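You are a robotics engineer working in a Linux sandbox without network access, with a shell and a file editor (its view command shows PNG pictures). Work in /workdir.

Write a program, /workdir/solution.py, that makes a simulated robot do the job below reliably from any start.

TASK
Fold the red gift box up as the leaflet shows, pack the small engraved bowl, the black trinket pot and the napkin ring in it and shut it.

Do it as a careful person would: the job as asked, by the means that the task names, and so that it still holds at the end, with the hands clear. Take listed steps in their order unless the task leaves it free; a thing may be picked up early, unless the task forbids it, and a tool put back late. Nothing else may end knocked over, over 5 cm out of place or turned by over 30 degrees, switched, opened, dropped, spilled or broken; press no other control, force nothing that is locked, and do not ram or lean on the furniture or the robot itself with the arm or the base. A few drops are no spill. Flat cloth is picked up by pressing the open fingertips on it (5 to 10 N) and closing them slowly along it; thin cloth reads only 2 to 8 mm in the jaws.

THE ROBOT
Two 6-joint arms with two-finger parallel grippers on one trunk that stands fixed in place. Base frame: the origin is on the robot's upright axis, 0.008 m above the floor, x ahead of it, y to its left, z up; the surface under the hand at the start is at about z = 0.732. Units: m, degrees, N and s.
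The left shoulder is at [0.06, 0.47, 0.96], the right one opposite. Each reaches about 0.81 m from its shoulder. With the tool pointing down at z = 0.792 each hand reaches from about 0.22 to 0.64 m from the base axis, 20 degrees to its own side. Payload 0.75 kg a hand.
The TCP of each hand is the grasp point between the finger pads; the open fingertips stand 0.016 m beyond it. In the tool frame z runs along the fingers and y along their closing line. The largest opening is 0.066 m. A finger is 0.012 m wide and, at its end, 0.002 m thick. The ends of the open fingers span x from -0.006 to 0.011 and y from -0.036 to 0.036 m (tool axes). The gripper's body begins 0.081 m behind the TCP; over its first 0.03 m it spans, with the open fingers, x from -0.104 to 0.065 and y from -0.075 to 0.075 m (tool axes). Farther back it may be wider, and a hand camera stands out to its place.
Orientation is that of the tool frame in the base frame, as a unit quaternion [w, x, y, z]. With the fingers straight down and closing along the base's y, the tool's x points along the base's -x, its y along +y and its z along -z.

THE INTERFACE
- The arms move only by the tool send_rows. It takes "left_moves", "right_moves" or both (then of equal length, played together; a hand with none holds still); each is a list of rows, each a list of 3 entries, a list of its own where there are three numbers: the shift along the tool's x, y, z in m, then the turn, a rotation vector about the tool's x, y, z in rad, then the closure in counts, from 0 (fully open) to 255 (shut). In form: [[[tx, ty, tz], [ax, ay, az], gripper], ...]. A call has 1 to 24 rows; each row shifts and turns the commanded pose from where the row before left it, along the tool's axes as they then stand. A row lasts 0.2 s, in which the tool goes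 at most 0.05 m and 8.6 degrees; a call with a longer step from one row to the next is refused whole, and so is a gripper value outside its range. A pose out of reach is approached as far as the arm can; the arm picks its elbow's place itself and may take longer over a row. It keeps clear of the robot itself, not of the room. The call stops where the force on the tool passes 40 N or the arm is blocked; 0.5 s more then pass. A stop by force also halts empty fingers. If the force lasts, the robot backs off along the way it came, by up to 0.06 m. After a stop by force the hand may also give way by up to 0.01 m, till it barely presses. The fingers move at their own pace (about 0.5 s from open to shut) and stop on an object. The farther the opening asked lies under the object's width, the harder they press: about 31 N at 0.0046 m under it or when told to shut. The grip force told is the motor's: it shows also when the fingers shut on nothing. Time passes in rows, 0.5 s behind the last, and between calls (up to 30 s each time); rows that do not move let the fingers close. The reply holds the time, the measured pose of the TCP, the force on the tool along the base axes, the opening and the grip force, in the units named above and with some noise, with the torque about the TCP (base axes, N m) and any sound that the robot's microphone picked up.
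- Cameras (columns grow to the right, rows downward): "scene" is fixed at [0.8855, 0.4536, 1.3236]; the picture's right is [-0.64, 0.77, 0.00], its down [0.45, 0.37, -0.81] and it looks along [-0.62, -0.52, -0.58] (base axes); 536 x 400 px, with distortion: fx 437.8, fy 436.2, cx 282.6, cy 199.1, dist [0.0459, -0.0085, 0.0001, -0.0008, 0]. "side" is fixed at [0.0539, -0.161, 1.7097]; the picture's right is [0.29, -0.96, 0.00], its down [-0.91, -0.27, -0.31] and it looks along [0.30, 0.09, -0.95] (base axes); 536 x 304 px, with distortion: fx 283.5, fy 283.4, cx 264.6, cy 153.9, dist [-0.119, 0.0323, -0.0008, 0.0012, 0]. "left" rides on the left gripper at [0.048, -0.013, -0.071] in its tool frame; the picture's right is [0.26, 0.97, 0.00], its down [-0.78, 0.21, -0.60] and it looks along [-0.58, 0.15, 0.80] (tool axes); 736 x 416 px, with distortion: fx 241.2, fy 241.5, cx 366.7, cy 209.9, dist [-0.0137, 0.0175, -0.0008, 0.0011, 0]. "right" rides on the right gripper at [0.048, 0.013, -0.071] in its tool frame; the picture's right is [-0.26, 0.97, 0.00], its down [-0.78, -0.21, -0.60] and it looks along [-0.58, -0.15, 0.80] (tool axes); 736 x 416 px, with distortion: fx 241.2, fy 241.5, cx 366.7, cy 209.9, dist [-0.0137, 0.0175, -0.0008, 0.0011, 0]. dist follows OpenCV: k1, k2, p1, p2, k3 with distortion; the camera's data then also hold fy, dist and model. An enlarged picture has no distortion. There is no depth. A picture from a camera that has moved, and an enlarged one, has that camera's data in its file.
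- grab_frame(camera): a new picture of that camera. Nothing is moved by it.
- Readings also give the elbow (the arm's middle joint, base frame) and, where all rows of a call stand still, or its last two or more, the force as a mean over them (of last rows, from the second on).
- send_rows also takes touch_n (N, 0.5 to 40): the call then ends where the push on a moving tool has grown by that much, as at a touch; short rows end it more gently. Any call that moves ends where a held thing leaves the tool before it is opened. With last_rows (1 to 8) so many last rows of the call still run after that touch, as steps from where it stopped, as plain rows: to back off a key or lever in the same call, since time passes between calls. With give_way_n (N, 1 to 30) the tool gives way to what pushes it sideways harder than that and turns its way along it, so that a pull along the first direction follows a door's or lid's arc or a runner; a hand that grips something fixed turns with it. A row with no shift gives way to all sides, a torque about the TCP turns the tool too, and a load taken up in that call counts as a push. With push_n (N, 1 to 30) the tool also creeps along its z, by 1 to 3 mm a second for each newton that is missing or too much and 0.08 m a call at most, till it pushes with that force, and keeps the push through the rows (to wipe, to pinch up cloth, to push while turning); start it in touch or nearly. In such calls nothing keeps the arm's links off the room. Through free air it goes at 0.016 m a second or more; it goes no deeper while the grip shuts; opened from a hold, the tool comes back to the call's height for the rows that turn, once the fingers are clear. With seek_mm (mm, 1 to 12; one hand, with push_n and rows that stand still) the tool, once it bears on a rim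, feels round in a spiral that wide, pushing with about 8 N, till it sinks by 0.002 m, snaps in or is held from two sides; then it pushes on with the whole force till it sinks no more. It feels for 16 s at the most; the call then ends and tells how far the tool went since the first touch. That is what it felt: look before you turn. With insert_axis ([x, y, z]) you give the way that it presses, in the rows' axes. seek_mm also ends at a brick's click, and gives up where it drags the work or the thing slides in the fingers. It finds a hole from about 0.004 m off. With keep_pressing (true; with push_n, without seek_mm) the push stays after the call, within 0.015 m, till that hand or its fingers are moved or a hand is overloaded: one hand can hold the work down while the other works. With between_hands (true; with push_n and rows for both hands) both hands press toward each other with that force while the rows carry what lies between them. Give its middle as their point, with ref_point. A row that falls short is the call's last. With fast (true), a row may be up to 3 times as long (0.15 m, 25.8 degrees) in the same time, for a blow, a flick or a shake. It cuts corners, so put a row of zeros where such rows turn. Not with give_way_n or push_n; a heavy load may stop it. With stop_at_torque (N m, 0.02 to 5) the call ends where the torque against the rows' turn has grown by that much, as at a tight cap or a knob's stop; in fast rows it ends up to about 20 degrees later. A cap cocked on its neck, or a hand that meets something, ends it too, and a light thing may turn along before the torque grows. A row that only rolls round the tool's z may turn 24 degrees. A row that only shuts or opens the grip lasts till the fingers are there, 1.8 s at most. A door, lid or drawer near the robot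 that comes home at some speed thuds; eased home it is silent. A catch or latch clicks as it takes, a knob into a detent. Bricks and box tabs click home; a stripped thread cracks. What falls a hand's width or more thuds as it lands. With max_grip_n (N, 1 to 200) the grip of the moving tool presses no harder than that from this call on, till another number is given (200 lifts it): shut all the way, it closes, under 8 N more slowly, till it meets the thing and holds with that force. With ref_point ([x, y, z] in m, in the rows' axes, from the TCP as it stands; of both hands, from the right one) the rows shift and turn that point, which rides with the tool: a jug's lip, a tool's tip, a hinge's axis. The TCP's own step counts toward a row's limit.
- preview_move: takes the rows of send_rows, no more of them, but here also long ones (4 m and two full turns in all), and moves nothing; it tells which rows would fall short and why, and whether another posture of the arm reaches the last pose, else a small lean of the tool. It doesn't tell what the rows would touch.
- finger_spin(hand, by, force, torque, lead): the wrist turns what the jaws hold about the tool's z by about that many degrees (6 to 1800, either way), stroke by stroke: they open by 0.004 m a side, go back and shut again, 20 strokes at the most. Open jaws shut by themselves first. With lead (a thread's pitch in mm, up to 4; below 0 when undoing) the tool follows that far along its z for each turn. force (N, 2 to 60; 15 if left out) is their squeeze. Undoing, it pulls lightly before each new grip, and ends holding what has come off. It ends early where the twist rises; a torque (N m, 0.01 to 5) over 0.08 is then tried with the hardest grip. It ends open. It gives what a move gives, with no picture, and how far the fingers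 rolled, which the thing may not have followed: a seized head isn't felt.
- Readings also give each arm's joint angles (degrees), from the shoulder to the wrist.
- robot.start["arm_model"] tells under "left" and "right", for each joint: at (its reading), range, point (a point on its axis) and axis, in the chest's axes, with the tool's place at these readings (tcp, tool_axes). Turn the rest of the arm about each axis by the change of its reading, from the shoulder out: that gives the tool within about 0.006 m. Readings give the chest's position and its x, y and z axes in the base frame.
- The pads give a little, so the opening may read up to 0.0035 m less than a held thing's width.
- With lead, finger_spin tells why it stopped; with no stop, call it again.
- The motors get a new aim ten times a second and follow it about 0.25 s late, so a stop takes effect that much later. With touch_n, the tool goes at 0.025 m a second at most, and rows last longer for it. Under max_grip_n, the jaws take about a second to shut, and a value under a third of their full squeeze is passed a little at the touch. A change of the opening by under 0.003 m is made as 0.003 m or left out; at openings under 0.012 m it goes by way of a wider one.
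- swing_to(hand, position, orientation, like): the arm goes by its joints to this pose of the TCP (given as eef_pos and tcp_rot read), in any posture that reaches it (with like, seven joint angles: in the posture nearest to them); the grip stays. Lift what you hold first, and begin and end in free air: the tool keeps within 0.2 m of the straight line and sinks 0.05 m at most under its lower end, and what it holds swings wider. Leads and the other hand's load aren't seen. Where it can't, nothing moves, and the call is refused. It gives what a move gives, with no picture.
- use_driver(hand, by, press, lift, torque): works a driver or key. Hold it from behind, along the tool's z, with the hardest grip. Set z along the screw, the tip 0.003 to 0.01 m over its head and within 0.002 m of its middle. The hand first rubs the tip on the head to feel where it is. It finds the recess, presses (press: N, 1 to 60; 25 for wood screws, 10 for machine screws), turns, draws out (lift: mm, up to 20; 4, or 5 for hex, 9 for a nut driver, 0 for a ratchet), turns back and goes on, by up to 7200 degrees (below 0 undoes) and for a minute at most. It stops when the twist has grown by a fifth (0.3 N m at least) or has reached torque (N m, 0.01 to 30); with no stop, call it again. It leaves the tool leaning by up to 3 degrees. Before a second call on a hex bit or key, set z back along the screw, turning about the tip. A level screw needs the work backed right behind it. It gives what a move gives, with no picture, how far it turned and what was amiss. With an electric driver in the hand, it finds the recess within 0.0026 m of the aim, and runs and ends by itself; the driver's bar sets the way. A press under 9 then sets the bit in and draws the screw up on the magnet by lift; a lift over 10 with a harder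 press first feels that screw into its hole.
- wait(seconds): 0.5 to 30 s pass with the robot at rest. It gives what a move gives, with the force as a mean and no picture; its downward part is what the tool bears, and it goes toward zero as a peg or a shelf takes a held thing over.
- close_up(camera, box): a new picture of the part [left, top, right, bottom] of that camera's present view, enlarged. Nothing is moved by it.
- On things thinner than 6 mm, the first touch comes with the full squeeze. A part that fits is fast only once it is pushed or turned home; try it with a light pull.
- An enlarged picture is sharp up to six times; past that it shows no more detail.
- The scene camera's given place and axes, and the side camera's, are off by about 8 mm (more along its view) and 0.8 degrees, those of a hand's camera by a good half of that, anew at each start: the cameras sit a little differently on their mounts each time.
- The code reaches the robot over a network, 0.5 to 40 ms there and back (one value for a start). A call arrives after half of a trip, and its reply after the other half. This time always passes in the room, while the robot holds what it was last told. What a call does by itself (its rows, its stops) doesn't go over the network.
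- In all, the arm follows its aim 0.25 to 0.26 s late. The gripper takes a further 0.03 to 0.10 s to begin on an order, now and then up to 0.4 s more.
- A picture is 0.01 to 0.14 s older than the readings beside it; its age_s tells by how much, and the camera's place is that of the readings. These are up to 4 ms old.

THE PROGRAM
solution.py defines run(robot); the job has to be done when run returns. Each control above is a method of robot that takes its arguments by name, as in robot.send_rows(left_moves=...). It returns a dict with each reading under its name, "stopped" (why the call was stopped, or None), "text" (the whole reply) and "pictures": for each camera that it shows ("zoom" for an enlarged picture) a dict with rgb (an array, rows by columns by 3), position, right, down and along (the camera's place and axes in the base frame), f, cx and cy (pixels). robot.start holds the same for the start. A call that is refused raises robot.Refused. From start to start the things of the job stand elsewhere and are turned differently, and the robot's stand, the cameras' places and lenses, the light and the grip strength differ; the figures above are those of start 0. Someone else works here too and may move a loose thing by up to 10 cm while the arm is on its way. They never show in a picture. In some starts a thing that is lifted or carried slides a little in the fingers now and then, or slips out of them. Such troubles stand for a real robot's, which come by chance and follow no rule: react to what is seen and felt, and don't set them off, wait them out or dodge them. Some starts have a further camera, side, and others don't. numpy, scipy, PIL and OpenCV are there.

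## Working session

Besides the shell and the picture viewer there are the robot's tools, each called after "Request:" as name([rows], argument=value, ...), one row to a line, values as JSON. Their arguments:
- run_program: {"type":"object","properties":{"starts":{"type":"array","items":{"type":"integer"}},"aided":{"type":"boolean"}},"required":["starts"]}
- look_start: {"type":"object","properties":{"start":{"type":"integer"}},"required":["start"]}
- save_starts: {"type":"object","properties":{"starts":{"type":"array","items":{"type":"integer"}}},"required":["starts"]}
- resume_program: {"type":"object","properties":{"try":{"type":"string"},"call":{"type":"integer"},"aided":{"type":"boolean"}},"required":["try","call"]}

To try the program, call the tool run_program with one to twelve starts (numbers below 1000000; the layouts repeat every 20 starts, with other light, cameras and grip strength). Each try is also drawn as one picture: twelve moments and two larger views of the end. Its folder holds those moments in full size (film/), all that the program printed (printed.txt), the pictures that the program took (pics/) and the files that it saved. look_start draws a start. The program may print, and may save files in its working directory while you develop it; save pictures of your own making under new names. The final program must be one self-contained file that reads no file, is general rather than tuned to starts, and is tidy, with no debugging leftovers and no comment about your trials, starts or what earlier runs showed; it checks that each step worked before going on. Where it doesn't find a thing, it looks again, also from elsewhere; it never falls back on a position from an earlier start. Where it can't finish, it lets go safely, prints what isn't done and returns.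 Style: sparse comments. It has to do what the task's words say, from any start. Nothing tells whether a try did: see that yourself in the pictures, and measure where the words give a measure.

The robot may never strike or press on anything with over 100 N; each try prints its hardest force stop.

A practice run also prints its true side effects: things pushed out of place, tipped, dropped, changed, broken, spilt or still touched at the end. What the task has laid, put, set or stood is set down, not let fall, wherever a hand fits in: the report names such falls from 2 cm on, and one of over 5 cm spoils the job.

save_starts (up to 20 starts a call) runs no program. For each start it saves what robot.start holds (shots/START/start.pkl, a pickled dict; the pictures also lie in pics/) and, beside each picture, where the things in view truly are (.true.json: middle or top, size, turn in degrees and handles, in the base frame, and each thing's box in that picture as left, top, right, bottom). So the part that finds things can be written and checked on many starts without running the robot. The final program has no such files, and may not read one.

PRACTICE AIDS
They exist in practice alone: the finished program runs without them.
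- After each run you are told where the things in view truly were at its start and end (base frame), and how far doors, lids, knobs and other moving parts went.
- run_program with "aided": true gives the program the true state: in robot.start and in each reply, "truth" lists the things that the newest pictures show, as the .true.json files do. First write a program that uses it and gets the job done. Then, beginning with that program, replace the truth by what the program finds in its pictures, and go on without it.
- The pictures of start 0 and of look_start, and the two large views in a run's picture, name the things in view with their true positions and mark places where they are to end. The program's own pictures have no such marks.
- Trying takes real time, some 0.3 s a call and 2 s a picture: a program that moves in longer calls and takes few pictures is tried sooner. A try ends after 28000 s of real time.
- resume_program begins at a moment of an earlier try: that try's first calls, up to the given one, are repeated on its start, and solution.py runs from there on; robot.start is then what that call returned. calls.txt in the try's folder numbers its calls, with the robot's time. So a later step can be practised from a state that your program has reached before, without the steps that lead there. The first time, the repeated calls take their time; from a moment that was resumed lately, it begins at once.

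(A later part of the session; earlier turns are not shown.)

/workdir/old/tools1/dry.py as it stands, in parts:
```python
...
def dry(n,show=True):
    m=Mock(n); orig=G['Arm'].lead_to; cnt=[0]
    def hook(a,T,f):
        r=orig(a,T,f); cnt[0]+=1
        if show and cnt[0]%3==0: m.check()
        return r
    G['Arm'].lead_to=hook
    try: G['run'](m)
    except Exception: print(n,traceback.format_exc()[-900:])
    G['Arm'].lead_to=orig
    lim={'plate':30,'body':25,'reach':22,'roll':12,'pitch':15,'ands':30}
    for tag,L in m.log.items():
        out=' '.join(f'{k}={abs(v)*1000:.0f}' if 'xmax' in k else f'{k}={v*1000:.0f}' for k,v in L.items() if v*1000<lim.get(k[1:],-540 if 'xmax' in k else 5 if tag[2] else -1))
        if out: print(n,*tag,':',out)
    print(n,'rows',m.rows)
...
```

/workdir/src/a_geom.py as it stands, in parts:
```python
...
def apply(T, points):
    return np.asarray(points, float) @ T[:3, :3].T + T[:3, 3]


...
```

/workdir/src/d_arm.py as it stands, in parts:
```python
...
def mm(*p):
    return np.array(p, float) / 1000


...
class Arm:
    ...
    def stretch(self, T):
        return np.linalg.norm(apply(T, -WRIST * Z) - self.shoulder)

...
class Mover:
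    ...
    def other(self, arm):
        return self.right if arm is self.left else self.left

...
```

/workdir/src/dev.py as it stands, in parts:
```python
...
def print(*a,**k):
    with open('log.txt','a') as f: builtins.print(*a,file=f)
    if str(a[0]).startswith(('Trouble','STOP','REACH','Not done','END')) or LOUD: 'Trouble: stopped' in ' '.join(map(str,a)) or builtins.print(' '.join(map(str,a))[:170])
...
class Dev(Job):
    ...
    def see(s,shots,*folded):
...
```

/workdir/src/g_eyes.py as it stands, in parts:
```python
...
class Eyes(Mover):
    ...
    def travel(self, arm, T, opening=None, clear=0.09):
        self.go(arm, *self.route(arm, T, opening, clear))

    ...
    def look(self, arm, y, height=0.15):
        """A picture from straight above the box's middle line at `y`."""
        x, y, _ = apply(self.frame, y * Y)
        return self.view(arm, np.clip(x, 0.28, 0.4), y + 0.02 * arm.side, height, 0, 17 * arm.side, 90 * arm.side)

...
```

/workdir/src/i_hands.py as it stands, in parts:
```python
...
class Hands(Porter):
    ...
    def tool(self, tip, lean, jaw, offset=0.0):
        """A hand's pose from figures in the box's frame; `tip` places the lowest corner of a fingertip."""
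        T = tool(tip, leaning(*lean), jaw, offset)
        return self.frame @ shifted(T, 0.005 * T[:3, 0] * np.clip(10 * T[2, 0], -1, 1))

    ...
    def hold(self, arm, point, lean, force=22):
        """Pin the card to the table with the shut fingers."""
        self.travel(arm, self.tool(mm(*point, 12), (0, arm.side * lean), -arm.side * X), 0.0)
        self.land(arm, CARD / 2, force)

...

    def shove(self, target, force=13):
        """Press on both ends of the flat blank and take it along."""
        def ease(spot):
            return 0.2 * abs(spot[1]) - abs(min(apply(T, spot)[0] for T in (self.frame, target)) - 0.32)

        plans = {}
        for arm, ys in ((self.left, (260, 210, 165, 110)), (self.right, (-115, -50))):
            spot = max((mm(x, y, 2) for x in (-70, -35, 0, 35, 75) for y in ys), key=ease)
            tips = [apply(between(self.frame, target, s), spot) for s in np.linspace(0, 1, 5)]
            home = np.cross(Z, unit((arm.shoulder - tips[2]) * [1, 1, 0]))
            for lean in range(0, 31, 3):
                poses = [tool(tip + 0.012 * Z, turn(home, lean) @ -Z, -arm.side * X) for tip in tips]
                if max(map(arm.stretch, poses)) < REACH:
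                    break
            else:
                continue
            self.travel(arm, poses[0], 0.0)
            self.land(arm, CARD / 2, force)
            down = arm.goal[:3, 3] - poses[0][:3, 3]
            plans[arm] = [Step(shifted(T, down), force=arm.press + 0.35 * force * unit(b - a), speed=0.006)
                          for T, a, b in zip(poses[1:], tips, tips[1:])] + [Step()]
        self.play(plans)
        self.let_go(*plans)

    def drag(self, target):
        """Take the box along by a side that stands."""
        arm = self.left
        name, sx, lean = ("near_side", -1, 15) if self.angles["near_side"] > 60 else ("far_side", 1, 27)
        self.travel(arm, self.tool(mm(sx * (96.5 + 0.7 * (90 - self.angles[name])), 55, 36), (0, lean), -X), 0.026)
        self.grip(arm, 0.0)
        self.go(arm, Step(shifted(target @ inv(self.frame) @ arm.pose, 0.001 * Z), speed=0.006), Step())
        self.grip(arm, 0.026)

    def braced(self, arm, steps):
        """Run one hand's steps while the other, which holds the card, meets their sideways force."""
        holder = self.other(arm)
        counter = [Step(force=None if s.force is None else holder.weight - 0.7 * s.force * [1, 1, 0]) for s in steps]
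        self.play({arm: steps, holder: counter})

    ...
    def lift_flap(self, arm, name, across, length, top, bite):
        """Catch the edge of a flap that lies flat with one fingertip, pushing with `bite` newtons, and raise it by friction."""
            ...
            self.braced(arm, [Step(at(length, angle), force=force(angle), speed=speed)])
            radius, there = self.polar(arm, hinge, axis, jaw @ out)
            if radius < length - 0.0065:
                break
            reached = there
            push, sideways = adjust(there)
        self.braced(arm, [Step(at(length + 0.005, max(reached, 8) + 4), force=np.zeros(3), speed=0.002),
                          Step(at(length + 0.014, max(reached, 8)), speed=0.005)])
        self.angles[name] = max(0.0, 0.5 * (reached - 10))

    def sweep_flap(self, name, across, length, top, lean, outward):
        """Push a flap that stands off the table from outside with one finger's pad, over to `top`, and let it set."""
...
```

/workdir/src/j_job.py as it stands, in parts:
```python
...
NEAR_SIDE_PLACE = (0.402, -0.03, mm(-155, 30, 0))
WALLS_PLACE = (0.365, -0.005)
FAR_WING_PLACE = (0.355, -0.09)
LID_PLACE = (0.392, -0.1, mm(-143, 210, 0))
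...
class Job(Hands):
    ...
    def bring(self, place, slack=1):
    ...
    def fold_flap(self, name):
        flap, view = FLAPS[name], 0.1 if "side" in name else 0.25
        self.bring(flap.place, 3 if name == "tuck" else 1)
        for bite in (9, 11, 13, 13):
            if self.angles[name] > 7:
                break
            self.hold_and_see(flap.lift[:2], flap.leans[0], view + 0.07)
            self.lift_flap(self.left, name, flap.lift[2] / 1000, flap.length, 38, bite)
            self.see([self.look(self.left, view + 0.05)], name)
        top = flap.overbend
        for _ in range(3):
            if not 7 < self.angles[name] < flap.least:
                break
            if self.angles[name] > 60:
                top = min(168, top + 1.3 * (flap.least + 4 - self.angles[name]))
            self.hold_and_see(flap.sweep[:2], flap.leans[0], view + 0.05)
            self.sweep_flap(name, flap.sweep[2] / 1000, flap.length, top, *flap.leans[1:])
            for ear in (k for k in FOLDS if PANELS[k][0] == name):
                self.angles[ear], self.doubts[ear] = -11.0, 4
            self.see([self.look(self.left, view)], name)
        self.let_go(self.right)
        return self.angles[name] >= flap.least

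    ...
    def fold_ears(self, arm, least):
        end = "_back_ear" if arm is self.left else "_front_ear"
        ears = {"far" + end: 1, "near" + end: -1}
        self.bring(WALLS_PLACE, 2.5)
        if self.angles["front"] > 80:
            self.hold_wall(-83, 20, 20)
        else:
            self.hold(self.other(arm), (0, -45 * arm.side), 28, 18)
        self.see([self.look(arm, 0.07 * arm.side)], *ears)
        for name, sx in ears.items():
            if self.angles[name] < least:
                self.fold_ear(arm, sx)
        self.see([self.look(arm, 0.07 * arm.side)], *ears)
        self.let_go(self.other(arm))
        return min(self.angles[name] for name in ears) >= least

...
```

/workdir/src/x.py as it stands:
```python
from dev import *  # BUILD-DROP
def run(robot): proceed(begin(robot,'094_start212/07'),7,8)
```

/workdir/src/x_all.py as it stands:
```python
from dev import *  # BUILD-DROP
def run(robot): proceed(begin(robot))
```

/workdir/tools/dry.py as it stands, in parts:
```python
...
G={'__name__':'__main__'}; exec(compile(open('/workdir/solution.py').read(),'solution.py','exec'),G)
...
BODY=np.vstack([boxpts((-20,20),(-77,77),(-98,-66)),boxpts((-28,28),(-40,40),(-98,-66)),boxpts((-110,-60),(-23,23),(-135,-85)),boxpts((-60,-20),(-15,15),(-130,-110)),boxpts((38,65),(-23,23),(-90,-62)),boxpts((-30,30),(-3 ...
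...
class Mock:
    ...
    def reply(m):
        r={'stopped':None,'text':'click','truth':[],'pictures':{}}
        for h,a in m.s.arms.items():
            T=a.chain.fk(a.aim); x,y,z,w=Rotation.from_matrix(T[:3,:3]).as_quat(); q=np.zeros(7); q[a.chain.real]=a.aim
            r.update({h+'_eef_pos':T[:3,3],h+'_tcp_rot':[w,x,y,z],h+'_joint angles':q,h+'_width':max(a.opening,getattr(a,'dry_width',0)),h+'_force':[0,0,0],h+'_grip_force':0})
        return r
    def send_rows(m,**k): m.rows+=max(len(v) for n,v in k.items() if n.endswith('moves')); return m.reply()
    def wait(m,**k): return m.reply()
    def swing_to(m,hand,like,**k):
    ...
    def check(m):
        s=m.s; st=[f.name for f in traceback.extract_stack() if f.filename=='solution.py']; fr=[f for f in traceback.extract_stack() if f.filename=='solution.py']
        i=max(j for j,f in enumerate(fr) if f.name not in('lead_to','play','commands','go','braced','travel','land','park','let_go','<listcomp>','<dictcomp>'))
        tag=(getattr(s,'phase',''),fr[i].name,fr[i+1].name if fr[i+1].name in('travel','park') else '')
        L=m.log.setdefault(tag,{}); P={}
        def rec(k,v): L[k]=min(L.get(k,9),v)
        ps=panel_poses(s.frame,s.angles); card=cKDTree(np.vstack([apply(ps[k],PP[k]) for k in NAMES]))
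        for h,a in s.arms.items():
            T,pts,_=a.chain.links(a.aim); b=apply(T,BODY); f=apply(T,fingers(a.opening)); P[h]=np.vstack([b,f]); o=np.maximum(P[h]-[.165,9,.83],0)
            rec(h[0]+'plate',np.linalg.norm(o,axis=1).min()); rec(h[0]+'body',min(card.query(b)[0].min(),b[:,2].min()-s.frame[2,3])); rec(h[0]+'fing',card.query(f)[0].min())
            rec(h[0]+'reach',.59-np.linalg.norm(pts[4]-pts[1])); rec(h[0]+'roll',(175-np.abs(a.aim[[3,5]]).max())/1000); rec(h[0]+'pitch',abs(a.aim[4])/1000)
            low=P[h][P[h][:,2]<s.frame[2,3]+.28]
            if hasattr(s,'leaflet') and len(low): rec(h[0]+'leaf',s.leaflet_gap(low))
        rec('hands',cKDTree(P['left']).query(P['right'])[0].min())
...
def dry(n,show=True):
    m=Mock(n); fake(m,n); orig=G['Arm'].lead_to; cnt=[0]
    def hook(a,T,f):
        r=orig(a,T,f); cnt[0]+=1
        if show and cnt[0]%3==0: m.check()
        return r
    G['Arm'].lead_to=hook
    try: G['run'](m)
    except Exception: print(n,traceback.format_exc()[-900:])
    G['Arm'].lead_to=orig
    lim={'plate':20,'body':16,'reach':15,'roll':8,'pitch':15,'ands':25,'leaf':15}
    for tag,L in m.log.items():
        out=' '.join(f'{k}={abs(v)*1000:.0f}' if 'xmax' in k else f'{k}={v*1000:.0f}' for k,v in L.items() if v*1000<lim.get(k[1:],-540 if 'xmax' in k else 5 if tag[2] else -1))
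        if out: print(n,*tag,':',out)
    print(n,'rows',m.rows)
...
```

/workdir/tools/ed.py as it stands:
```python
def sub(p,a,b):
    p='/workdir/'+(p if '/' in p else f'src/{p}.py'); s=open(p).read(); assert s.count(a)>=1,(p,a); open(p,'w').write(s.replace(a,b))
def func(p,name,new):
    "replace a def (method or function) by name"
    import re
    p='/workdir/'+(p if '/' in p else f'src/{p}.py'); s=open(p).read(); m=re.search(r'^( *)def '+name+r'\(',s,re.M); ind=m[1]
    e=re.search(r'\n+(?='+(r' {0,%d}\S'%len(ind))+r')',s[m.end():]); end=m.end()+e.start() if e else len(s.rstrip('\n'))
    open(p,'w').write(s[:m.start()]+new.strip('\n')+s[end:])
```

```bash
cd /workdir && sed -n '/== 1 /,/== 3/p' runs/094_start204/log.txt | cut -c1-130; sed -n '/== 8/,$p' runs/094_start212/log.txt | grep -v KEEP | cut -c1-120 | sed -n '/== 11/,$p'; PYTHONPATH=tools python3 - <<'E'
from ed import *
sub('i_hands','''        holder = self.other(arm)
''','''        holder = self.other(arm)
        holder.weight = holder.weight + max(0.0, np.linalg.norm(holder.force) - 32) * Z
''')
sub('j_job','''            self.lift_flap(self.left, name, flap.lift[2] / 1000, flap.length, 38, bite)
            self.see([self.look(self.left, view + 0.05)], name)
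''','''            felt = self.lift_flap(self.left, name, flap.lift[2] / 1000, flap.length, 38, bite)
            self.see([self.look(self.left, view + 0.05)], name)
            self.angles[name] = max(self.angles[name], felt)
''')
sub('i_hands','''        self.angles[name] = max(0.0, 0.5 * (reached - 10))
''','''        self.angles[name] = max(0.0, 0.5 * (reached - 10))
        return self.angles[name] if reached > 30 else 0.0
''')
sub('tools/dry.py',"            rec(h[0]+'plate',","            if hasattr(a,'cmd'): rec(h[0]+'cplate',np.linalg.norm(np.maximum(apply(a.cmd,BODY)-[.165,9,.83],0),axis=1).min())\n            rec(h[0]+'plate',")
sub('tools/dry.py',"r=orig(a,T,f); cnt[0]+=1","r=a.cmd=orig(a,T,f); cnt[0]+=1")
sub('tools/dry.py',"lim={'plate':20,","lim={'cplate':32,'plate':24,")
sub('tools/dry.py',"if show and cnt[0]%3==0","if show and (cnt[0]%3==0 or np.abs(f-getattr(a,'f0',0)).max()>2)")
sub('tools/dry.py',"        return r\n    G['Arm']","        a.f0=f\n        return r\n    G['Arm']")
E
cp src/x_all.py src/x.py; ./b '[0,4,12]' | grep 'plate'; rm -f log.txt
```

```text
== 1 making room
KEEP 02 73
== 2 laying the box straight
77 see 0.97 422,162,743y16  | bowl=325,-379,756 box=415,158,745y16 pot=420,-372,754 ring=542,-374,755
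88 see 0.96 367,72,743y5  | box=360,69,745y5
STOP stopped in row 4 (left hand): the force on the tool passed its limit at 45 N (the readings are from after the 
Trouble: stopped in row 4 (left hand): the force on the tool passed its limit at 45 N (the readings are from after the stop); the 
103 see 0.97 367,72,743y4  | box=360,68,745y4
113 see 0.96 355,63,743y2  | box=348,60,745y2
KEEP 03 141
== 3 the far side
== 11 the lid flap
450 see 0.92 383,-106,748y0  | box=385,-110,747y0
455 see 0.91 380,-106,748y0  | 
468 see 0.88 379,-107,748y-0 K-1 | K=16 box=383,-111,747y0
474 see 0.86 378,-111,748y-0  | box=382,-114,747y0
484 see 0.89 378,-111,748y0 K20 | K=24 box=381,-114,747y0
490 see 0.91 376,-113,748y0  | box=380,-117,747y0
498 see 0.90 376,-112,748y0 K77 | K=77 box=379,-117,747y0
== 12 the back wall
503 see 0.95 376,-117,748y0 fW93 | K=76 box=378,-120,747y0
511 see 0.93 389,-100,748y-0 K72 fW91 | box=391,-103,747y0
519 see 0.87 390,-99,748y-0 L4 | box=390,-103,747y0
535 see 0.83 390,-100,748y-1 B16 L3 | B=20 L=-1 box=390,-104,747y-1 nBE=86 nW=93
551 see 0.83 390,-102,748y-1 B37 L4 | B=41 L=0
== 13 packing
565 see 0.85 388,-101,748y-1 B37 L4 | B=40 box=389,-105,747y-1
581 see 0.84 388,-101,748y-1 B37 L4 | ring=336,-81,760
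599 see 0.85 388,-101,748y-1 B37 L4 | bowl=387,-142,761
616 see 0.84 388,-101,748y-1 B37 L4 | pot=439,-83,761
== 14 shutting the lid
623 see 0.86 389,-102,748y-1 B37 L4 | 
646 see 0.90 388,-101,748y-1 B90 L92 K76 nBE84 fBE85 | B=88 K=86 L=94 bowl=386,-141,761 box=389,-103,747y-1 fBE=90 fS=90
END B=88 F=90 K=86 L=94 T=81
0 the near side lift_flap  : lcplate=26 hands=22
0 the near side sweep_flap travel : lcplate=25 rfing=2
0 the front wall seat_tabs  : lcplate=4 hands=19
0 the far lid wing view  : lcplate=26 lplate=22 rbody=14
0 the far lid wing drag travel : lcplate=29
0 the far lid wing drag  : lcplate=27 lplate=22
0 the near lid wing drag  : lcplate=31
0 the near lid wing lift_flap travel : lcplate=31 rbody=13 rfing=2
0 the near lid wing lift_flap  : lcplate=28 rbody=13 hands=17
0 the near lid wing sweep_flap travel : lcplate=26 rfing=2
4 the near side lift_flap travel : lcplate=31 rfing=2
4 the near side lift_flap  : lcplate=27 hands=22
4 the near side sweep_flap travel : lcplate=26 rfing=2
4 the front wall seat_tabs  : lcplate=7 hands=19
4 the near lid wing lift_flap  : lcplate=28 rbody=13 hands=17
4 the near lid wing sweep_flap travel : lcplate=27 rfing=2
12 making room pick  : rcplate=31
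12 the near side lift_flap travel : lcplate=29 rfing=2
12 the near side lift_flap  : lcplate=25 hands=22
12 the near side sweep_flap travel : lcplate=21 lplate=22 rfing=2
12 the near side sweep_flap  : lcplate=31
12 the front wall seat_tabs  : lcplate=7 hands=19
12 the near lid wing lift_flap  : lcplate=29 rbody=13 hands=17
12 the near lid wing sweep_flap travel : lcplate=27 rfing=2
```

```bash
cd /workdir && PYTHONPATH=tools python3 - <<'E'
from ed import *
sub('j_job','WALLS_PLACE = (0.365, -0.005)','WALLS_PLACE = (0.365, -0.005)\nFRONT_PLACE = (0.388, -0.01)')
sub('j_job','''            self.bring(WALLS_PLACE, 2.5)
            self.hold(self.left''','''            self.bring(FRONT_PLACE, 1.5)
            self.hold(self.left''')
sub('i_hands','def shove(self, target, force=13)','def shove(self, target, force=12)')
sub('tools/dry.py',"rec(h[0]+'reach',.59-np.linalg.norm(pts[4]-pts[1]))","rec(h[0]+'reach',.59-max(np.linalg.norm(pts[4]-pts[1]),a.stretch(getattr(a,'cmd',T))))")
sub('tools/dry.py',"'reach':15","'reach':22")
E
./b '[0,2,4,12,19]' | grep 'front wall\|reach\|leaf' | grep -v 'fing=.$'; rm -f log.txt
```

```text
0 the near side view  : lreach=17
0 the front wall crease_top  : rbody=4
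0 the front wall rock_wall  : rbody=15
0 the front wall seat_tabs  : lcplate=27 hands=20
0 the back wall crease_back  : lreach=19
0 packing view  : rreach=11
2 the near side view  : lleaf=1
2 the near side drag  : lleaf=5
2 the front wall drag travel : lcplate=26
2 the front wall crease_top  : rbody=6
2 the front wall rock_wall  : rbody=15
2 the front wall seat_tabs  : lcplate=27 hands=19
2 packing view  : rreach=21
4 the front wall crease_top  : rbody=6
4 the front wall rock_wall  : rbody=15
4 the front wall seat_tabs  : lcplate=27 hands=19
4 the back wall crease_back  : lreach=17
12 the front wall crease_top  : rbody=4
12 the front wall rock_wall  : rbody=15
12 the front wall seat_tabs  : lcplate=30 hands=20
12 the back wall crease_back  : lreach=16
19 the near side view  : lreach=22
19 the front wall crease_top  : rbody=4
19 the front wall rock_wall  : rbody=15
19 the front wall seat_tabs  : lcplate=27 hands=20
19 packing view  : rreach=16
```

```bash
cd /workdir && PYTHONPATH=tools python3 - <<'E'
from ed import *
sub('i_hands','''        arm = self.left
        name, sx, lean = ("near_side", -1, 15) if self.angles["near_side"] > 60 else ("far_side", 1, 27)
        self.travel(arm, self.tool(mm(sx * (96.5 + 0.7 * (90 - self.angles[name])), 55, 36), (0, lean), -X), 0.026)
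''','''        arm, name, lean = (self.left, "near_side", 15) if self.angles["near_side"] > 60 else (self.right, "far_side", -27)
        x = 96.5 + 0.7 * (90 - self.angles[name])
        self.travel(arm, self.tool(mm(-arm.side * x, arm.side * 55, 36), (0, lean), -arm.side * X), 0.026)
''')
E
./b '[0,2,4,12,13,15,19]' | grep 'drag\|leaf\|near side view' | grep -v 'fing=.$';  ./b 'range(20)' q | paste -sd' '; rm -f log.txt
```

```text
0 the far lid wing drag  : lcplate=26 lplate=22
0 the near lid wing drag travel : lcplate=22 lplate=21
2 the front wall drag travel : lcplate=26
2 the far lid wing drag travel : lcplate=29
2 the far lid wing drag  : lcplate=26 lplate=22
2 the near lid wing drag travel : lcplate=22 lplate=21
19 the front wall drag travel : lcplate=28
19 the far lid wing drag  : lcplate=28 lplate=23
19 the near lid wing drag travel : lcplate=24 lplate=23
0 rows 4681 1 rows 4775 2 rows 4780 3 rows 4765 4 rows 4789 5 rows 4773 6 rows 4785 7 rows 4789 8 rows 4713 9 rows 4759 10 rows 4792 11 rows 4772 12 rows 4763 13 rows 4752 14 rows 4792 15 rows 4612 16 rows 4767 17 rows 4761 18 rows 4754 19 rows 4752
```

Request:
run_program(starts=[201,203,205,214,216,219], aided=true)

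```text
start 201: the program ran to its end; ended at 1429 s after 690 calls; force stops 1, the hardest at 40 N; side effects: none; picture: runs/098_start201/film.png
truly, at the start (base frame, m): red gift box middle [0.401, 0.247, 0.734], turned -5.0 degrees; small engraved bowl middle [0.317, -0.11, 0.745], turned -143.0 degrees; red gift box inside top [0.401, 0.249, 0.736], turned -5.0 degrees; black trinket pot middle [0.453, -0.038, 0.745], turned 44.0 degrees; napkin ring middle [0.551, -0.142, 0.744], turned -174.0 degrees; red gift box back wall middle [0.411, 0.36, 0.734], turned to -0.0 degrees (shut 90.0, open 0.0); red gift box left side middle [0.278, 0.259, 0.734], turned to 0.0 degrees (shut 90.0, open 0.0); red gift box left back ear middle [0.289, 0.371, 0.734], turned to 0.0 degrees (shut 90.0, open 0.0); red gift box front wall middle [0.39, 0.134, 0.734], turned to -0.0 degrees (shut 90.0, open 0.0); red gift box right side middle [0.523, 0.235, 0.734], turned to 0.0 degrees (shut 90.0, open 0.0); red gift box left front ear middle [0.268, 0.147, 0.734], turned to -0.0 degrees (shut 90.0, open 0.0); red gift box wall top middle [0.387, 0.105, 0.734], turned to -0.0 degrees (shut 90.0, open 0.0); red gift box right back ear middle [0.534, 0.347, 0.734], turned to 0.0 degrees (shut 90.0, open 0.0); red gift box inner wall middle [0.384, 0.075, 0.734], turned to -0.0 degrees (shut 90.0, open 0.0); red gift box right front ear middle [0.512, 0.123, 0.734], turned to -0.0 degrees (shut 90.0, open 0.0); red gift box lid middle [0.422, 0.467, 0.734], turned to 0.0 degrees (shut 90.0, open 0.0)
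truly, at the end (base frame, m): red gift box middle [0.38, -0.11, 0.734], turned 1.0 degrees; small engraved bowl middle [0.382, -0.139, 0.748], turned -151.0 degrees; red gift box inside top [0.38, -0.108, 0.736], turned 1.0 degrees; black trinket pot middle [0.431, -0.087, 0.748], turned 44.0 degrees; napkin ring middle [0.332, -0.085, 0.747], turned 157.0 degrees; red gift box wall top middle [0.381, -0.193, 0.787], turned to 92.0 degrees (shut 90.0, open 0.0); red gift box left front ear middle [0.314, -0.194, 0.761], turned to 89.6 degrees (shut 90.0, open 0.0); red gift box front wall middle [0.381, -0.197, 0.761], turned to 89.5 degrees (shut 90.0, open 0.0); red gift box inner wall middle [0.381, -0.19, 0.761], turned to 87.2 degrees (shut 90.0, open 0.0); red gift box lid flap middle [0.381, -0.185, 0.758], turned to 85.2 degrees (shut 90.0, open 0.0); red gift box right front ear middle [0.449, -0.193, 0.761], turned to 89.6 degrees (shut 90.0, open 0.0); red gift box left side middle [0.284, -0.111, 0.761], turned to 89.8 degrees (shut 90.0, open 0.0); red gift box lid middle [0.38, -0.103, 0.784], turned to 94.5 degrees (shut 90.0, open 0.0); red gift box left lid wing middle [0.29, -0.106, 0.763], turned to 94.6 degrees (shut 90.0, open 0.0); red gift box right lid wing middle [0.471, -0.104, 0.763], turned to 93.1 degrees (shut 90.0, open 0.0); red gift box right side middle [0.477, -0.109, 0.761], turned to 89.7 degrees (shut 90.0, open 0.0)
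truly, parts that move: red gift box back wall turns from 90 (shut) to 0 (open) degrees: -0 at the start, -1.6 to 90.5 on the way, 87.8 at the end; red gift box left side turns from 90 (shut) to 0 (open) degrees: 0 at the start, 0 to 147.2 on the way, 89.8 at the end; red gift box left back ear turns from 90 (shut) to 0 (open) degrees: 0 at the start, -29.3 to 146 on the way, 89.5 at the end; red gift box front wall turns from 90 (shut) to 0 (open) degrees: -0 at the start, -0.1 to 90.6 on the way, 89.5 at the end; red gift box right side turns from 90 (shut) to 0 (open) degrees: 0 at the start, 0 to 146.8 on the way, 89.7 at the end; red gift box left front ear turns from 90 (shut) to 0 (open) degrees: -0 at the start, -29.4 to 147.5 on the way, 89.6 at the end; red gift box wall top turns from 90 (shut) to 0 (open) degrees: -0 at the start, -0.3 to 97.1 on the way, 92 at the end; red gift box right back ear turns from 90 (shut) to 0 (open) degrees: 0 at the start, -27.9 to 148.1 on the way, 89.5 at the end
Trouble: the box isn't where it was
STOP 356 fold_front>roll_front row 1 (right hand): the held thing left the tool
STOP 511 fold_flap>lift_flap row 7 (left hand):  40 N
END B=88 F=90 K=85 L=94 T=92

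start 203: the program ran to its end; ended at 1464 s after 717 calls; force stops 0; side effects: none; picture: runs/098_start203/film.png
truly, at the start (base frame, m): red gift box middle [0.365, 0.044, 0.741], turned 23.0 degrees; small engraved bowl middle [0.287, -0.183, 0.751], turned -107.0 degrees; red gift box inside top [0.364, 0.046, 0.742], turned 23.0 degrees; black trinket pot middle [0.549, -0.193, 0.751], turned -62.0 degrees; napkin ring middle [0.323, -0.278, 0.751], turned -165.0 degrees; red gift box back wall middle [0.321, 0.149, 0.741], turned to -0.0 degrees (shut 90.0, open 0.0); red gift box right side middle [0.478, 0.092, 0.741], turned to 0.0 degrees (shut 90.0, open 0.0); red gift box left side middle [0.251, -0.003, 0.741], turned to 0.0 degrees (shut 90.0, open 0.0); red gift box right back ear middle [0.434, 0.196, 0.741], turned to 0.0 degrees (shut 90.0, open 0.0); red gift box left back ear middle [0.208, 0.1, 0.741], turned to 0.0 degrees (shut 90.0, open 0.0); red gift box front wall middle [0.409, -0.06, 0.741], turned to -0.0 degrees (shut 90.0, open 0.0); red gift box lid middle [0.279, 0.248, 0.741], turned to -0.0 degrees (shut 90.0, open 0.0); red gift box wall top middle [0.42, -0.088, 0.741], turned to -0.0 degrees (shut 90.0, open 0.0); red gift box inner wall middle [0.432, -0.115, 0.741], turned to -0.0 degrees (shut 90.0, open 0.0); red gift box right lid wing middle [0.381, 0.295, 0.741], turned to 0.0 degrees (shut 90.0, open 0.0); red gift box left lid wing middle [0.174, 0.208, 0.741], turned to 0.0 degrees (shut 90.0, open 0.0)
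truly, at the end (base frame, m): red gift box middle [0.384, -0.1, 0.741], turned 0.0 degrees; small engraved bowl middle [0.386, -0.123, 0.754], turned -25.0 degrees; red gift box inside top [0.384, -0.098, 0.742], turned 0.0 degrees; black trinket pot middle [0.434, -0.072, 0.754], turned 118.0 degrees; napkin ring middle [0.34, -0.063, 0.754], turned 149.0 degrees; red gift box wall top middle [0.385, -0.184, 0.794], turned to 94.8 degrees (shut 90.0, open 0.0); red gift box left front ear middle [0.318, -0.184, 0.767], turned to 89.6 degrees (shut 90.0, open 0.0); red gift box front wall middle [0.385, -0.187, 0.768], turned to 89.5 degrees (shut 90.0, open 0.0); red gift box inner wall middle [0.385, -0.18, 0.767], turned to 84.5 degrees (shut 90.0, open 0.0); red gift box lid flap middle [0.385, -0.175, 0.765], turned to 85.2 degrees (shut 90.0, open 0.0); red gift box right front ear middle [0.452, -0.183, 0.768], turned to 89.6 degrees (shut 90.0, open 0.0); red gift box left side middle [0.288, -0.101, 0.768], turned to 90.4 degrees (shut 90.0, open 0.0); red gift box left lid wing middle [0.293, -0.096, 0.77], turned to 91.1 degrees (shut 90.0, open 0.0); red gift box lid middle [0.384, -0.093, 0.791], turned to 94.6 degrees (shut 90.0, open 0.0); red gift box right lid wing middle [0.475, -0.095, 0.77], turned to 94.5 degrees (shut 90.0, open 0.0); red gift box right side middle [0.481, -0.1, 0.768], turned to 89.8 degrees (shut 90.0, open 0.0)
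truly, parts that move: red gift box back wall turns from 90 (shut) to 0 (open) degrees: -0 at the start, -0.7 to 90.5 on the way, 87.8 at the end; red gift box right side turns from 90 (shut) to 0 (open) degrees: 0 at the start, 0 to 145.5 on the way, 89.8 at the end; red gift box left side turns from 90 (shut) to 0 (open) degrees: 0 at the start, 0 to 145.5 on the way, 90.4 at the end; red gift box right back ear turns from 90 (shut) to 0 (open) degrees: 0 at the start, -25.7 to 153 on the way, 89.5 at the end; red gift box left back ear turns from 90 (shut) to 0 (open) degrees: 0 at the start, -25.7 to 147.5 on the way, 89.5 at the end; red gift box front wall turns from 90 (shut) to 0 (open) degrees: -0 at the start, -0 to 90.6 on the way, 89.5 at the end; red gift box lid turns from 90 (shut) to 0 (open) degrees: -0 at the start, -0.9 to 94.6 on the way, 94.6 at the end; red gift box wall top turns from 90 (shut) to 0 (open) degrees: -0 at the start, -0 to 114.1 on the way, 94.8 at the end
END B=88 F=90 K=85 L=95 T=95

start 205: the program ran to its end; ended at 1391 s after 673 calls; force stops 0; side effects: none; picture: runs/098_start205/film.png
truly, at the start (base frame, m): red gift box middle [0.385, 0.131, 0.737], turned 20.0 degrees; small engraved bowl middle [0.328, -0.196, 0.748], turned -96.0 degrees; red gift box inside top [0.384, 0.133, 0.739], turned 20.0 degrees; black trinket pot middle [0.518, -0.184, 0.747], turned -34.0 degrees; napkin ring middle [0.526, -0.094, 0.749], turned 7.0 degrees; red gift box back wall middle [0.346, 0.237, 0.737], turned to -0.0 degrees (shut 90.0, open 0.0); red gift box right side middle [0.5, 0.173, 0.737], turned to 0.0 degrees (shut 90.0, open 0.0); red gift box front wall middle [0.424, 0.025,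 0.737], turned to -0.0 degrees (shut 90.0, open 0.0); red gift box right back ear middle [0.462, 0.279, 0.737], turned to 0.0 degrees (shut 90.0, open 0.0); red gift box left side middle [0.269, 0.089, 0.737], turned to 0.0 degrees (shut 90.0, open 0.0); red gift box left back ear middle [0.231, 0.194, 0.737], turned to 0.0 degrees (shut 90.0, open 0.0); red gift box wall top middle [0.434, -0.003, 0.737], turned to -0.0 degrees (shut 90.0, open 0.0); red gift box right front ear middle [0.539, 0.068, 0.737], turned to -0.0 degrees (shut 90.0, open 0.0); red gift box left front ear middle [0.308, -0.017, 0.737], turned to -0.0 degrees (shut 90.0, open 0.0); red gift box lid middle [0.309, 0.339, 0.737], turned to 0.0 degrees (shut 90.0, open 0.0); red gift box inner wall middle [0.444, -0.031, 0.737], turned to -0.0 degrees (shut 90.0, open 0.0)
truly, at the end (base frame, m): red gift box middle [0.381, -0.113, 0.737], turned 0.0 degrees; small engraved bowl middle [0.39, -0.145, 0.751], turned 3.0 degrees; red gift box inside top [0.381, -0.112, 0.739], turned 0.0 degrees; black trinket pot middle [0.433, -0.089, 0.75], turned -64.0 degrees; napkin ring middle [0.334, -0.085, 0.752], turned -37.0 degrees; red gift box wall top middle [0.381, -0.197, 0.79], turned to 93.5 degrees (shut 90.0, open 0.0); red gift box left front ear middle [0.313, -0.197, 0.764], turned to 89.6 degrees (shut 90.0, open 0.0); red gift box front wall middle [0.381, -0.2, 0.764], turned to 89.5 degrees (shut 90.0, open 0.0); red gift box inner wall middle [0.381, -0.193, 0.764], turned to 85.7 degrees (shut 90.0, open 0.0); red gift box lid flap middle [0.381, -0.189, 0.762], turned to 85.6 degrees (shut 90.0, open 0.0); red gift box right front ear middle [0.448, -0.197, 0.764], turned to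 89.6 degrees (shut 90.0, open 0.0); red gift box left side middle [0.284, -0.113, 0.764], turned to 89.9 degrees (shut 90.0, open 0.0); red gift box left lid wing middle [0.29, -0.109, 0.766], turned to 93.5 degrees (shut 90.0, open 0.0); red gift box lid middle [0.381, -0.106, 0.787], turned to 94.2 degrees (shut 90.0, open 0.0); red gift box right lid wing middle [0.471, -0.109, 0.766], turned to 95.2 degrees (shut 90.0, open 0.0); red gift box right side middle [0.477, -0.113, 0.764], turned to 89.6 degrees (shut 90.0, open 0.0)
truly, parts that move: red gift box back wall turns from 90 (shut) to 0 (open) degrees: -0 at the start, -1.2 to 90.5 on the way, 88.1 at the end; red gift box right side turns from 90 (shut) to 0 (open) degrees: 0 at the start, 0 to 144.9 on the way, 89.6 at the end; red gift box front wall turns from 90 (shut) to 0 (open) degrees: -0 at the start, -0.1 to 90.5 on the way, 89.5 at the end; red gift box right back ear turns from 90 (shut) to 0 (open) degrees: 0 at the start, -23.9 to 146.9 on the way, 89.5 at the end; red gift box left side turns from 90 (shut) to 0 (open) degrees: 0 at the start, 0 to 145.7 on the way, 89.9 at the end; red gift box left back ear turns from 90 (shut) to 0 (open) degrees: 0 at the start, -26.3 to 147.4 on the way, 89.5 at the end; red gift box wall top turns from 90 (shut) to 0 (open) degrees: -0 at the start, -0 to 106.4 on the way, 93.5 at the end; red gift box right front ear turns from 90 (shut) to 0 (open) degrees: -0 at the start, -24 to 149.9 on the way, 89.6 at the end
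STOP 340 fold_front>roll_front row 1 (right hand): the held thing left the tool
Trouble: a thing isn't where it was
END B=88 F=90 K=86 L=94 T=94

start 214: the program ran to its end; ended at 1415 s after 690 calls; force stops 0; side effects: none; picture: runs/098_start214/film.png
truly, at the start (base frame, m): red gift box middle [0.437, 0.097, 0.745], turned -1.0 degrees; small engraved bowl middle [0.596, -0.129, 0.755], turned 17.0 degrees; red gift box inside top [0.437, 0.099, 0.747], turned -1.0 degrees; black trinket pot middle [0.297, -0.114, 0.756], turned -153.0 degrees; napkin ring middle [0.47, -0.234, 0.755], turned -134.0 degrees; red gift box back wall middle [0.44, 0.21, 0.745], turned to -0.0 degrees (shut 90.0, open 0.0); red gift box left back ear middle [0.317, 0.212, 0.745], turned to 0.0 degrees (shut 90.0, open 0.0); red gift box left side middle [0.314, 0.1, 0.745], turned to 0.0 degrees (shut 90.0, open 0.0); red gift box lid middle [0.442, 0.318, 0.745], turned to 0.0 degrees (shut 90.0, open 0.0); red gift box front wall middle [0.435, -0.016, 0.745], turned to -0.0 degrees (shut 90.0, open 0.0); red gift box left lid wing middle [0.33, 0.324, 0.745], turned to 0.0 degrees (shut 90.0, open 0.0); red gift box right back ear middle [0.563, 0.207, 0.745], turned to 0.0 degrees (shut 90.0, open 0.0); red gift box right side middle [0.56, 0.094, 0.745], turned to 0.0 degrees (shut 90.0, open 0.0); red gift box left front ear middle [0.312, -0.013, 0.745], turned to -0.0 degrees (shut 90.0, open 0.0); red gift box wall top middle [0.434, -0.046, 0.745], turned to -0.0 degrees (shut 90.0, open 0.0); red gift box right lid wing middle [0.555, 0.319, 0.745], turned to 0.0 degrees (shut 90.0, open 0.0)
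truly, at the end (base frame, m): red gift box middle [0.385, -0.108, 0.745], turned -1.0 degrees; small engraved bowl middle [0.388, -0.14, 0.758], turned -8.0 degrees; black trinket pot middle [0.44, -0.078, 0.759], turned 41.0 degrees; napkin ring middle [0.337, -0.076, 0.758], turned -178.0 degrees; red gift box wall top middle [0.384, -0.191, 0.799], turned to 83.2 degrees (shut 90.0, open 0.0); red gift box left front ear middle [0.316, -0.19, 0.772], turned to 89.6 degrees (shut 90.0, open 0.0); red gift box front wall middle [0.384, -0.194, 0.772], turned to 89.5 degrees (shut 90.0, open 0.0); red gift box inner wall middle [0.384, -0.187, 0.773], turned to 96.0 degrees (shut 90.0, open 0.0); red gift box lid flap middle [0.384, -0.183, 0.77], turned to 85.2 degrees (shut 90.0, open 0.0); red gift box right front ear middle [0.451, -0.192, 0.772], turned to 89.6 degrees (shut 90.0, open 0.0); red gift box left side middle [0.288, -0.106, 0.772], turned to 89.7 degrees (shut 90.0, open 0.0); red gift box left lid wing middle [0.293, -0.102, 0.774], turned to 91.6 degrees (shut 90.0, open 0.0); red gift box lid middle [0.385, -0.1, 0.795], turned to 94.6 degrees (shut 90.0, open 0.0); red gift box right lid wing middle [0.475, -0.104, 0.774], turned to 93.9 degrees (shut 90.0, open 0.0); red gift box right side middle [0.481, -0.109, 0.772], turned to 89.8 degrees (shut 90.0, open 0.0); red gift box left back ear middle [0.319, -0.023, 0.772], turned to 89.5 degrees (shut 90.0, open 0.0)
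truly, parts that move: red gift box back wall turns from 90 (shut) to 0 (open) degrees: -0 at the start, -0.6 to 90.5 on the way, 87.8 at the end; red gift box left back ear turns from 90 (shut) to 0 (open) degrees: 0 at the start, -25.2 to 146.6 on the way, 89.5 at the end; red gift box left side turns from 90 (shut) to 0 (open) degrees: 0 at the start, 0 to 145.3 on the way, 89.7 at the end; red gift box lid turns from 90 (shut) to 0 (open) degrees: 0 at the start, -1.2 to 94.6 on the way, 94.6 at the end; red gift box front wall turns from 90 (shut) to 0 (open) degrees: -0 at the start, -0 to 90.4 on the way, 89.5 at the end; red gift box left lid wing turns from 90 (shut) to 0 (open) degrees: 0 at the start, 0 to 157.3 on the way, 91.6 at the end; red gift box right back ear turns from 90 (shut) to 0 (open) degrees: 0 at the start, -38.9 to 153.5 on the way, 89.5 at the end; red gift box right side turns from 90 (shut) to 0 (open) degrees: 0 at the start, 0 to 149.6 on the way, 89.8 at the end
END B=88 F=90 K=85 L=95 T=83

start 216: the program ran to its end; ended at 1345 s after 640 calls; force stops 0; side effects: none; picture: runs/098_start216/film.png
truly, at the start (base frame, m): red gift box middle [0.346, 0.193, 0.745], turned -2.0 degrees; small engraved bowl middle [0.309, -0.2, 0.755], turned -93.0 degrees; red gift box inside top [0.346, 0.195, 0.747], turned -2.0 degrees; black trinket pot middle [0.556, -0.229, 0.756], turned 6.0 degrees; napkin ring middle [0.494, -0.062, 0.757], turned -151.0 degrees; red gift box back wall middle [0.35, 0.306, 0.745], turned to -0.0 degrees (shut 90.0, open 0.0); red gift box right side middle [0.469, 0.189, 0.745], turned to 0.0 degrees (shut 90.0, open 0.0); red gift box inner wall middle [0.34, 0.021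, 0.745], turned to -0.0 degrees (shut 90.0, open 0.0); red gift box front wall middle [0.342, 0.08, 0.745], turned to -0.0 degrees (shut 90.0, open 0.0); red gift box right back ear middle [0.473, 0.301, 0.745], turned to 0.0 degrees (shut 90.0, open 0.0); red gift box left side middle [0.223, 0.197, 0.745], turned to 0.0 degrees (shut 90.0, open 0.0); red gift box wall top middle [0.341, 0.05, 0.745], turned to -0.0 degrees (shut 90.0, open 0.0); red gift box right front ear middle [0.465, 0.076, 0.745], turned to -0.0 degrees (shut 90.0, open 0.0); red gift box left back ear middle [0.227, 0.31, 0.745], turned to 0.0 degrees (shut 90.0, open 0.0); red gift box left front ear middle [0.219, 0.085, 0.745], turned to -0.0 degrees (shut 90.0, open 0.0); red gift box lid middle [0.354, 0.414, 0.745], turned to 0.0 degrees (shut 90.0, open 0.0)
truly, at the end (base frame, m): red gift box middle [0.381, -0.102, 0.745], turned 0.0 degrees; small engraved bowl middle [0.386, -0.131, 0.758], turned -6.0 degrees; red gift box inside top [0.381, -0.1, 0.747], turned 0.0 degrees; black trinket pot middle [0.337, -0.074, 0.759], turned -38.0 degrees; napkin ring middle [0.434, -0.074, 0.76], turned -180.0 degrees; red gift box wall top middle [0.382, -0.185, 0.798], turned to 93.3 degrees (shut 90.0, open 0.0); red gift box left front ear middle [0.314, -0.185, 0.772], turned to 89.6 degrees (shut 90.0, open 0.0); red gift box front wall middle [0.382, -0.189, 0.772], turned to 89.5 degrees (shut 90.0, open 0.0); red gift box inner wall middle [0.382, -0.181, 0.772], turned to 85.9 degrees (shut 90.0, open 0.0); red gift box lid flap middle [0.382, -0.177, 0.769], turned to 85.2 degrees (shut 90.0, open 0.0); red gift box right front ear middle [0.449, -0.185, 0.772], turned to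 89.6 degrees (shut 90.0, open 0.0); red gift box left side middle [0.285, -0.102, 0.772], turned to 90.0 degrees (shut 90.0, open 0.0); red gift box left lid wing middle [0.291, -0.097, 0.774], turned to 93.3 degrees (shut 90.0, open 0.0); red gift box lid middle [0.381, -0.095, 0.795], turned to 94.5 degrees (shut 90.0, open 0.0); red gift box right lid wing middle [0.472, -0.097, 0.774], turned to 92.7 degrees (shut 90.0, open 0.0); red gift box right side middle [0.478, -0.102, 0.772], turned to 89.7 degrees (shut 90.0, open 0.0)
truly, parts that move: red gift box back wall turns from 90 (shut) to 0 (open) degrees: -0 at the start, -1.3 to 90.5 on the way, 87.8 at the end; red gift box right side turns from 90 (shut) to 0 (open) degrees: 0 at the start, 0 to 144.9 on the way, 89.7 at the end; red gift box inner wall turns from 90 (shut) to 0 (open) degrees: -0 at the start, -0 to 111.6 on the way, 85.9 at the end; red gift box front wall turns from 90 (shut) to 0 (open) degrees: -0 at the start, -0 to 90.5 on the way, 89.5 at the end; red gift box right back ear turns from 90 (shut) to 0 (open) degrees: 0 at the start, -24.1 to 147.8 on the way, 89.5 at the end; red gift box left side turns from 90 (shut) to 0 (open) degrees: 0 at the start, 0 to 145.7 on the way, 90 at the end; red gift box wall top turns from 90 (shut) to 0 (open) degrees: -0 at the start, -1 to 109.2 on the way, 93.3 at the end; red gift box right front ear turns from 90 (shut) to 0 (open) degrees: -0 at the start, -24.1 to 149 on the way, 89.6 at the end
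STOP 326 fold_front>roll_front row 1 (right hand): the held thing left the tool
END B=88 F=90 K=85 L=94 T=93

start 219: the program ran to its end; ended at 1383 s after 681 calls; force stops 0; side effects: none; picture: runs/098_start219/film.png
truly, at the start (base frame, m): red gift box middle [0.258, 0.208, 0.735], turned 4.0 degrees; small engraved bowl middle [0.463, -0.005, 0.745], turned -161.0 degrees; red gift box inside top [0.258, 0.21, 0.736], turned 4.0 degrees; black trinket pot middle [0.371, -0.173, 0.745], turned -134.0 degrees; napkin ring middle [0.316, -0.088, 0.745], turned 36.0 degrees; red gift box right side middle [0.38, 0.217, 0.735], turned to 0.0 degrees (shut 90.0, open 0.0); red gift box right front ear middle [0.389, 0.105, 0.735], turned to -0.0 degrees (shut 90.0, open 0.0); red gift box right back ear middle [0.372, 0.329, 0.735], turned to 0.0 degrees (shut 90.0, open 0.0); red gift box inner wall middle [0.271, 0.036, 0.735], turned to -0.0 degrees (shut 90.0, open 0.0); red gift box front wall middle [0.266, 0.095, 0.735], turned to -0.0 degrees (shut 90.0, open 0.0); red gift box back wall middle [0.249, 0.321, 0.735], turned to -0.0 degrees (shut 90.0, open 0.0); red gift box wall top middle [0.268, 0.065, 0.735], turned to -0.0 degrees (shut 90.0, open 0.0); leaflet middle [0.646, 0.222, 0.866], turned -87.0 degrees; red gift box left side middle [0.135, 0.199, 0.735], turned to 0.0 degrees (shut 90.0, open 0.0); red gift box right lid wing middle [0.353, 0.44, 0.735], turned to 0.0 degrees (shut 90.0, open 0.0); red gift box left front ear middle [0.143, 0.087, 0.735], turned to -0.0 degrees (shut 90.0, open 0.0)
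truly, at the end (base frame, m): red gift box middle [0.371, -0.107, 0.735], turned -2.0 degrees; small engraved bowl middle [0.366, -0.135, 0.748], turned 94.0 degrees; red gift box inside top [0.371, -0.105, 0.736], turned -2.0 degrees; black trinket pot middle [0.431, -0.086, 0.748], turned -160.0 degrees; napkin ring middle [0.324, -0.082, 0.748], turned -9.0 degrees; red gift box wall top middle [0.369, -0.191, 0.788], turned to 93.7 degrees (shut 90.0, open 0.0); red gift box left front ear middle [0.301, -0.188, 0.761], turned to 89.6 degrees (shut 90.0, open 0.0); red gift box front wall middle [0.368, -0.194, 0.762], turned to 89.5 degrees (shut 90.0, open 0.0); red gift box inner wall middle [0.369, -0.187, 0.761], turned to 85.6 degrees (shut 90.0, open 0.0); red gift box lid flap middle [0.369, -0.182, 0.759], turned to 85.2 degrees (shut 90.0, open 0.0); red gift box right front ear middle [0.436, -0.192, 0.762], turned to 89.6 degrees (shut 90.0, open 0.0); red gift box left side middle [0.275, -0.104, 0.762], turned to 90.0 degrees (shut 90.0, open 0.0); red gift box lid middle [0.371, -0.1, 0.785], turned to 94.6 degrees (shut 90.0, open 0.0); red gift box left lid wing middle [0.279, -0.1, 0.764], turned to 90.4 degrees (shut 90.0, open 0.0); lamp arm middle [0.335, -0.676, 0.775], turned 94.0 degrees; lamp arm middle [0.385, -0.672, 0.775], turned 94.0 degrees
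truly, parts that move: red gift box right side turns from 90 (shut) to 0 (open) degrees: 0 at the start, 0 to 145.7 on the way, 89.7 at the end; red gift box right front ear turns from 90 (shut) to 0 (open) degrees: -0 at the start, -26.2 to 150.2 on the way, 89.6 at the end; red gift box right back ear turns from 90 (shut) to 0 (open) degrees: 0 at the start, -26.1 to 147.5 on the way, 89.5 at the end; red gift box inner wall turns from 90 (shut) to 0 (open) degrees: -0 at the start, -0 to 109.3 on the way, 85.6 at the end; red gift box front wall turns from 90 (shut) to 0 (open) degrees: -0 at the start, -0 to 90.5 on the way, 89.5 at the end; red gift box back wall turns from 90 (shut) to 0 (open) degrees: -0 at the start, -0.4 to 90.5 on the way, 87.8 at the end; red gift box wall top turns from 90 (shut) to 0 (open) degrees: -0 at the start, -0.6 to 97.3 on the way, 93.7 at the end; red gift box left side turns from 90 (shut) to 0 (open) degrees: 0 at the start, 0 to 146.2 on the way, 90 at the end
END B=88 F=90 K=85 L=95 T=94
```

```bash
cd /workdir && mkdir -p bak && cp -r src bak/src_098; ls runs/098_start203/film | tail -4; python3 - <<'E'
import cv2
a=cv2.imread('/workdir/runs/098_start203/film.png'); print(a.shape); cv2.imwrite('/tmp/a.png',cv2.resize(a,None,fx=1100/a.shape[1],fy=1100/a.shape[1],interpolation=cv2.INTER_AREA))
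E
cat > tools/hi.py <<'E'
import sys,glob,re,collections,numpy as np
H=collections.defaultdict(dict)
for f in sorted(glob.glob(f'/workdir/runs/{sys.argv[1]}*/log.txt')):
    for l in open(f):
        if l.startswith('high'):
            _,n,w,h,v=l.split(); k=(w.split('>')[-1] if w.split('>')[-1] not in('rest','grip','land','travel') else '>'.join(w.split('>')[-2:]),h[0]); H[k][f]=max(H[k].get(f,0),round(np.linalg.norm(eval(v))))
for k,v in H.items(): print(*k,*sorted(v.values())[::-1],end=' | ')
E
python3 tools/hi.py 098; echo; grep -B3 -A2 "isn't where" runs/098_start201/log.txt | cut -c1-150; grep -B4 -A2 "40 N" runs/098_start201/log.txt | cut -c1-150
```

```text
08_854s.png
09_1063s.png
10_1244s.png
11_1464s.png
(1000, 1280, 3)
lift_flap l 36 36 34 | lift_flap r 36 34 34 | seat_tabs>grip l 34 | view r 33 | sweep_flap r 33 | seat_tabs l 35 34 | rest>rest l 35 | 
== 2 laying the box straight
75 see 0.83 405,246,734y-6  | bowl=332,-405,745 box=401,247,734y-5 pot=409,-447,745 ring=501,-417,744
84 see 0.09 345,60,734y0  | box=379,124,734y3
Trouble: the box isn't where it was
99 see 0.95 384,123,734y2  | 
103 see 0.97 382,124,734y2  | 
KEEP 11 499
== 11 the lid flap
503 see 0.95 386,-107,733y0  | 
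508 see 0.91 383,-107,733y0  | box=382,-108,734y1
STOP 511 fold_flap>lift_flap row 7 (left hand):  40 N
Trouble: stopped in row 7 (left hand): the force on the tool passed its limit at 40 N (the readings are from after the stop); the commanded pose is no
521 see 0.94 385,-108,733y0  | 
526 see 0.91 383,-107,733y0  | 
```

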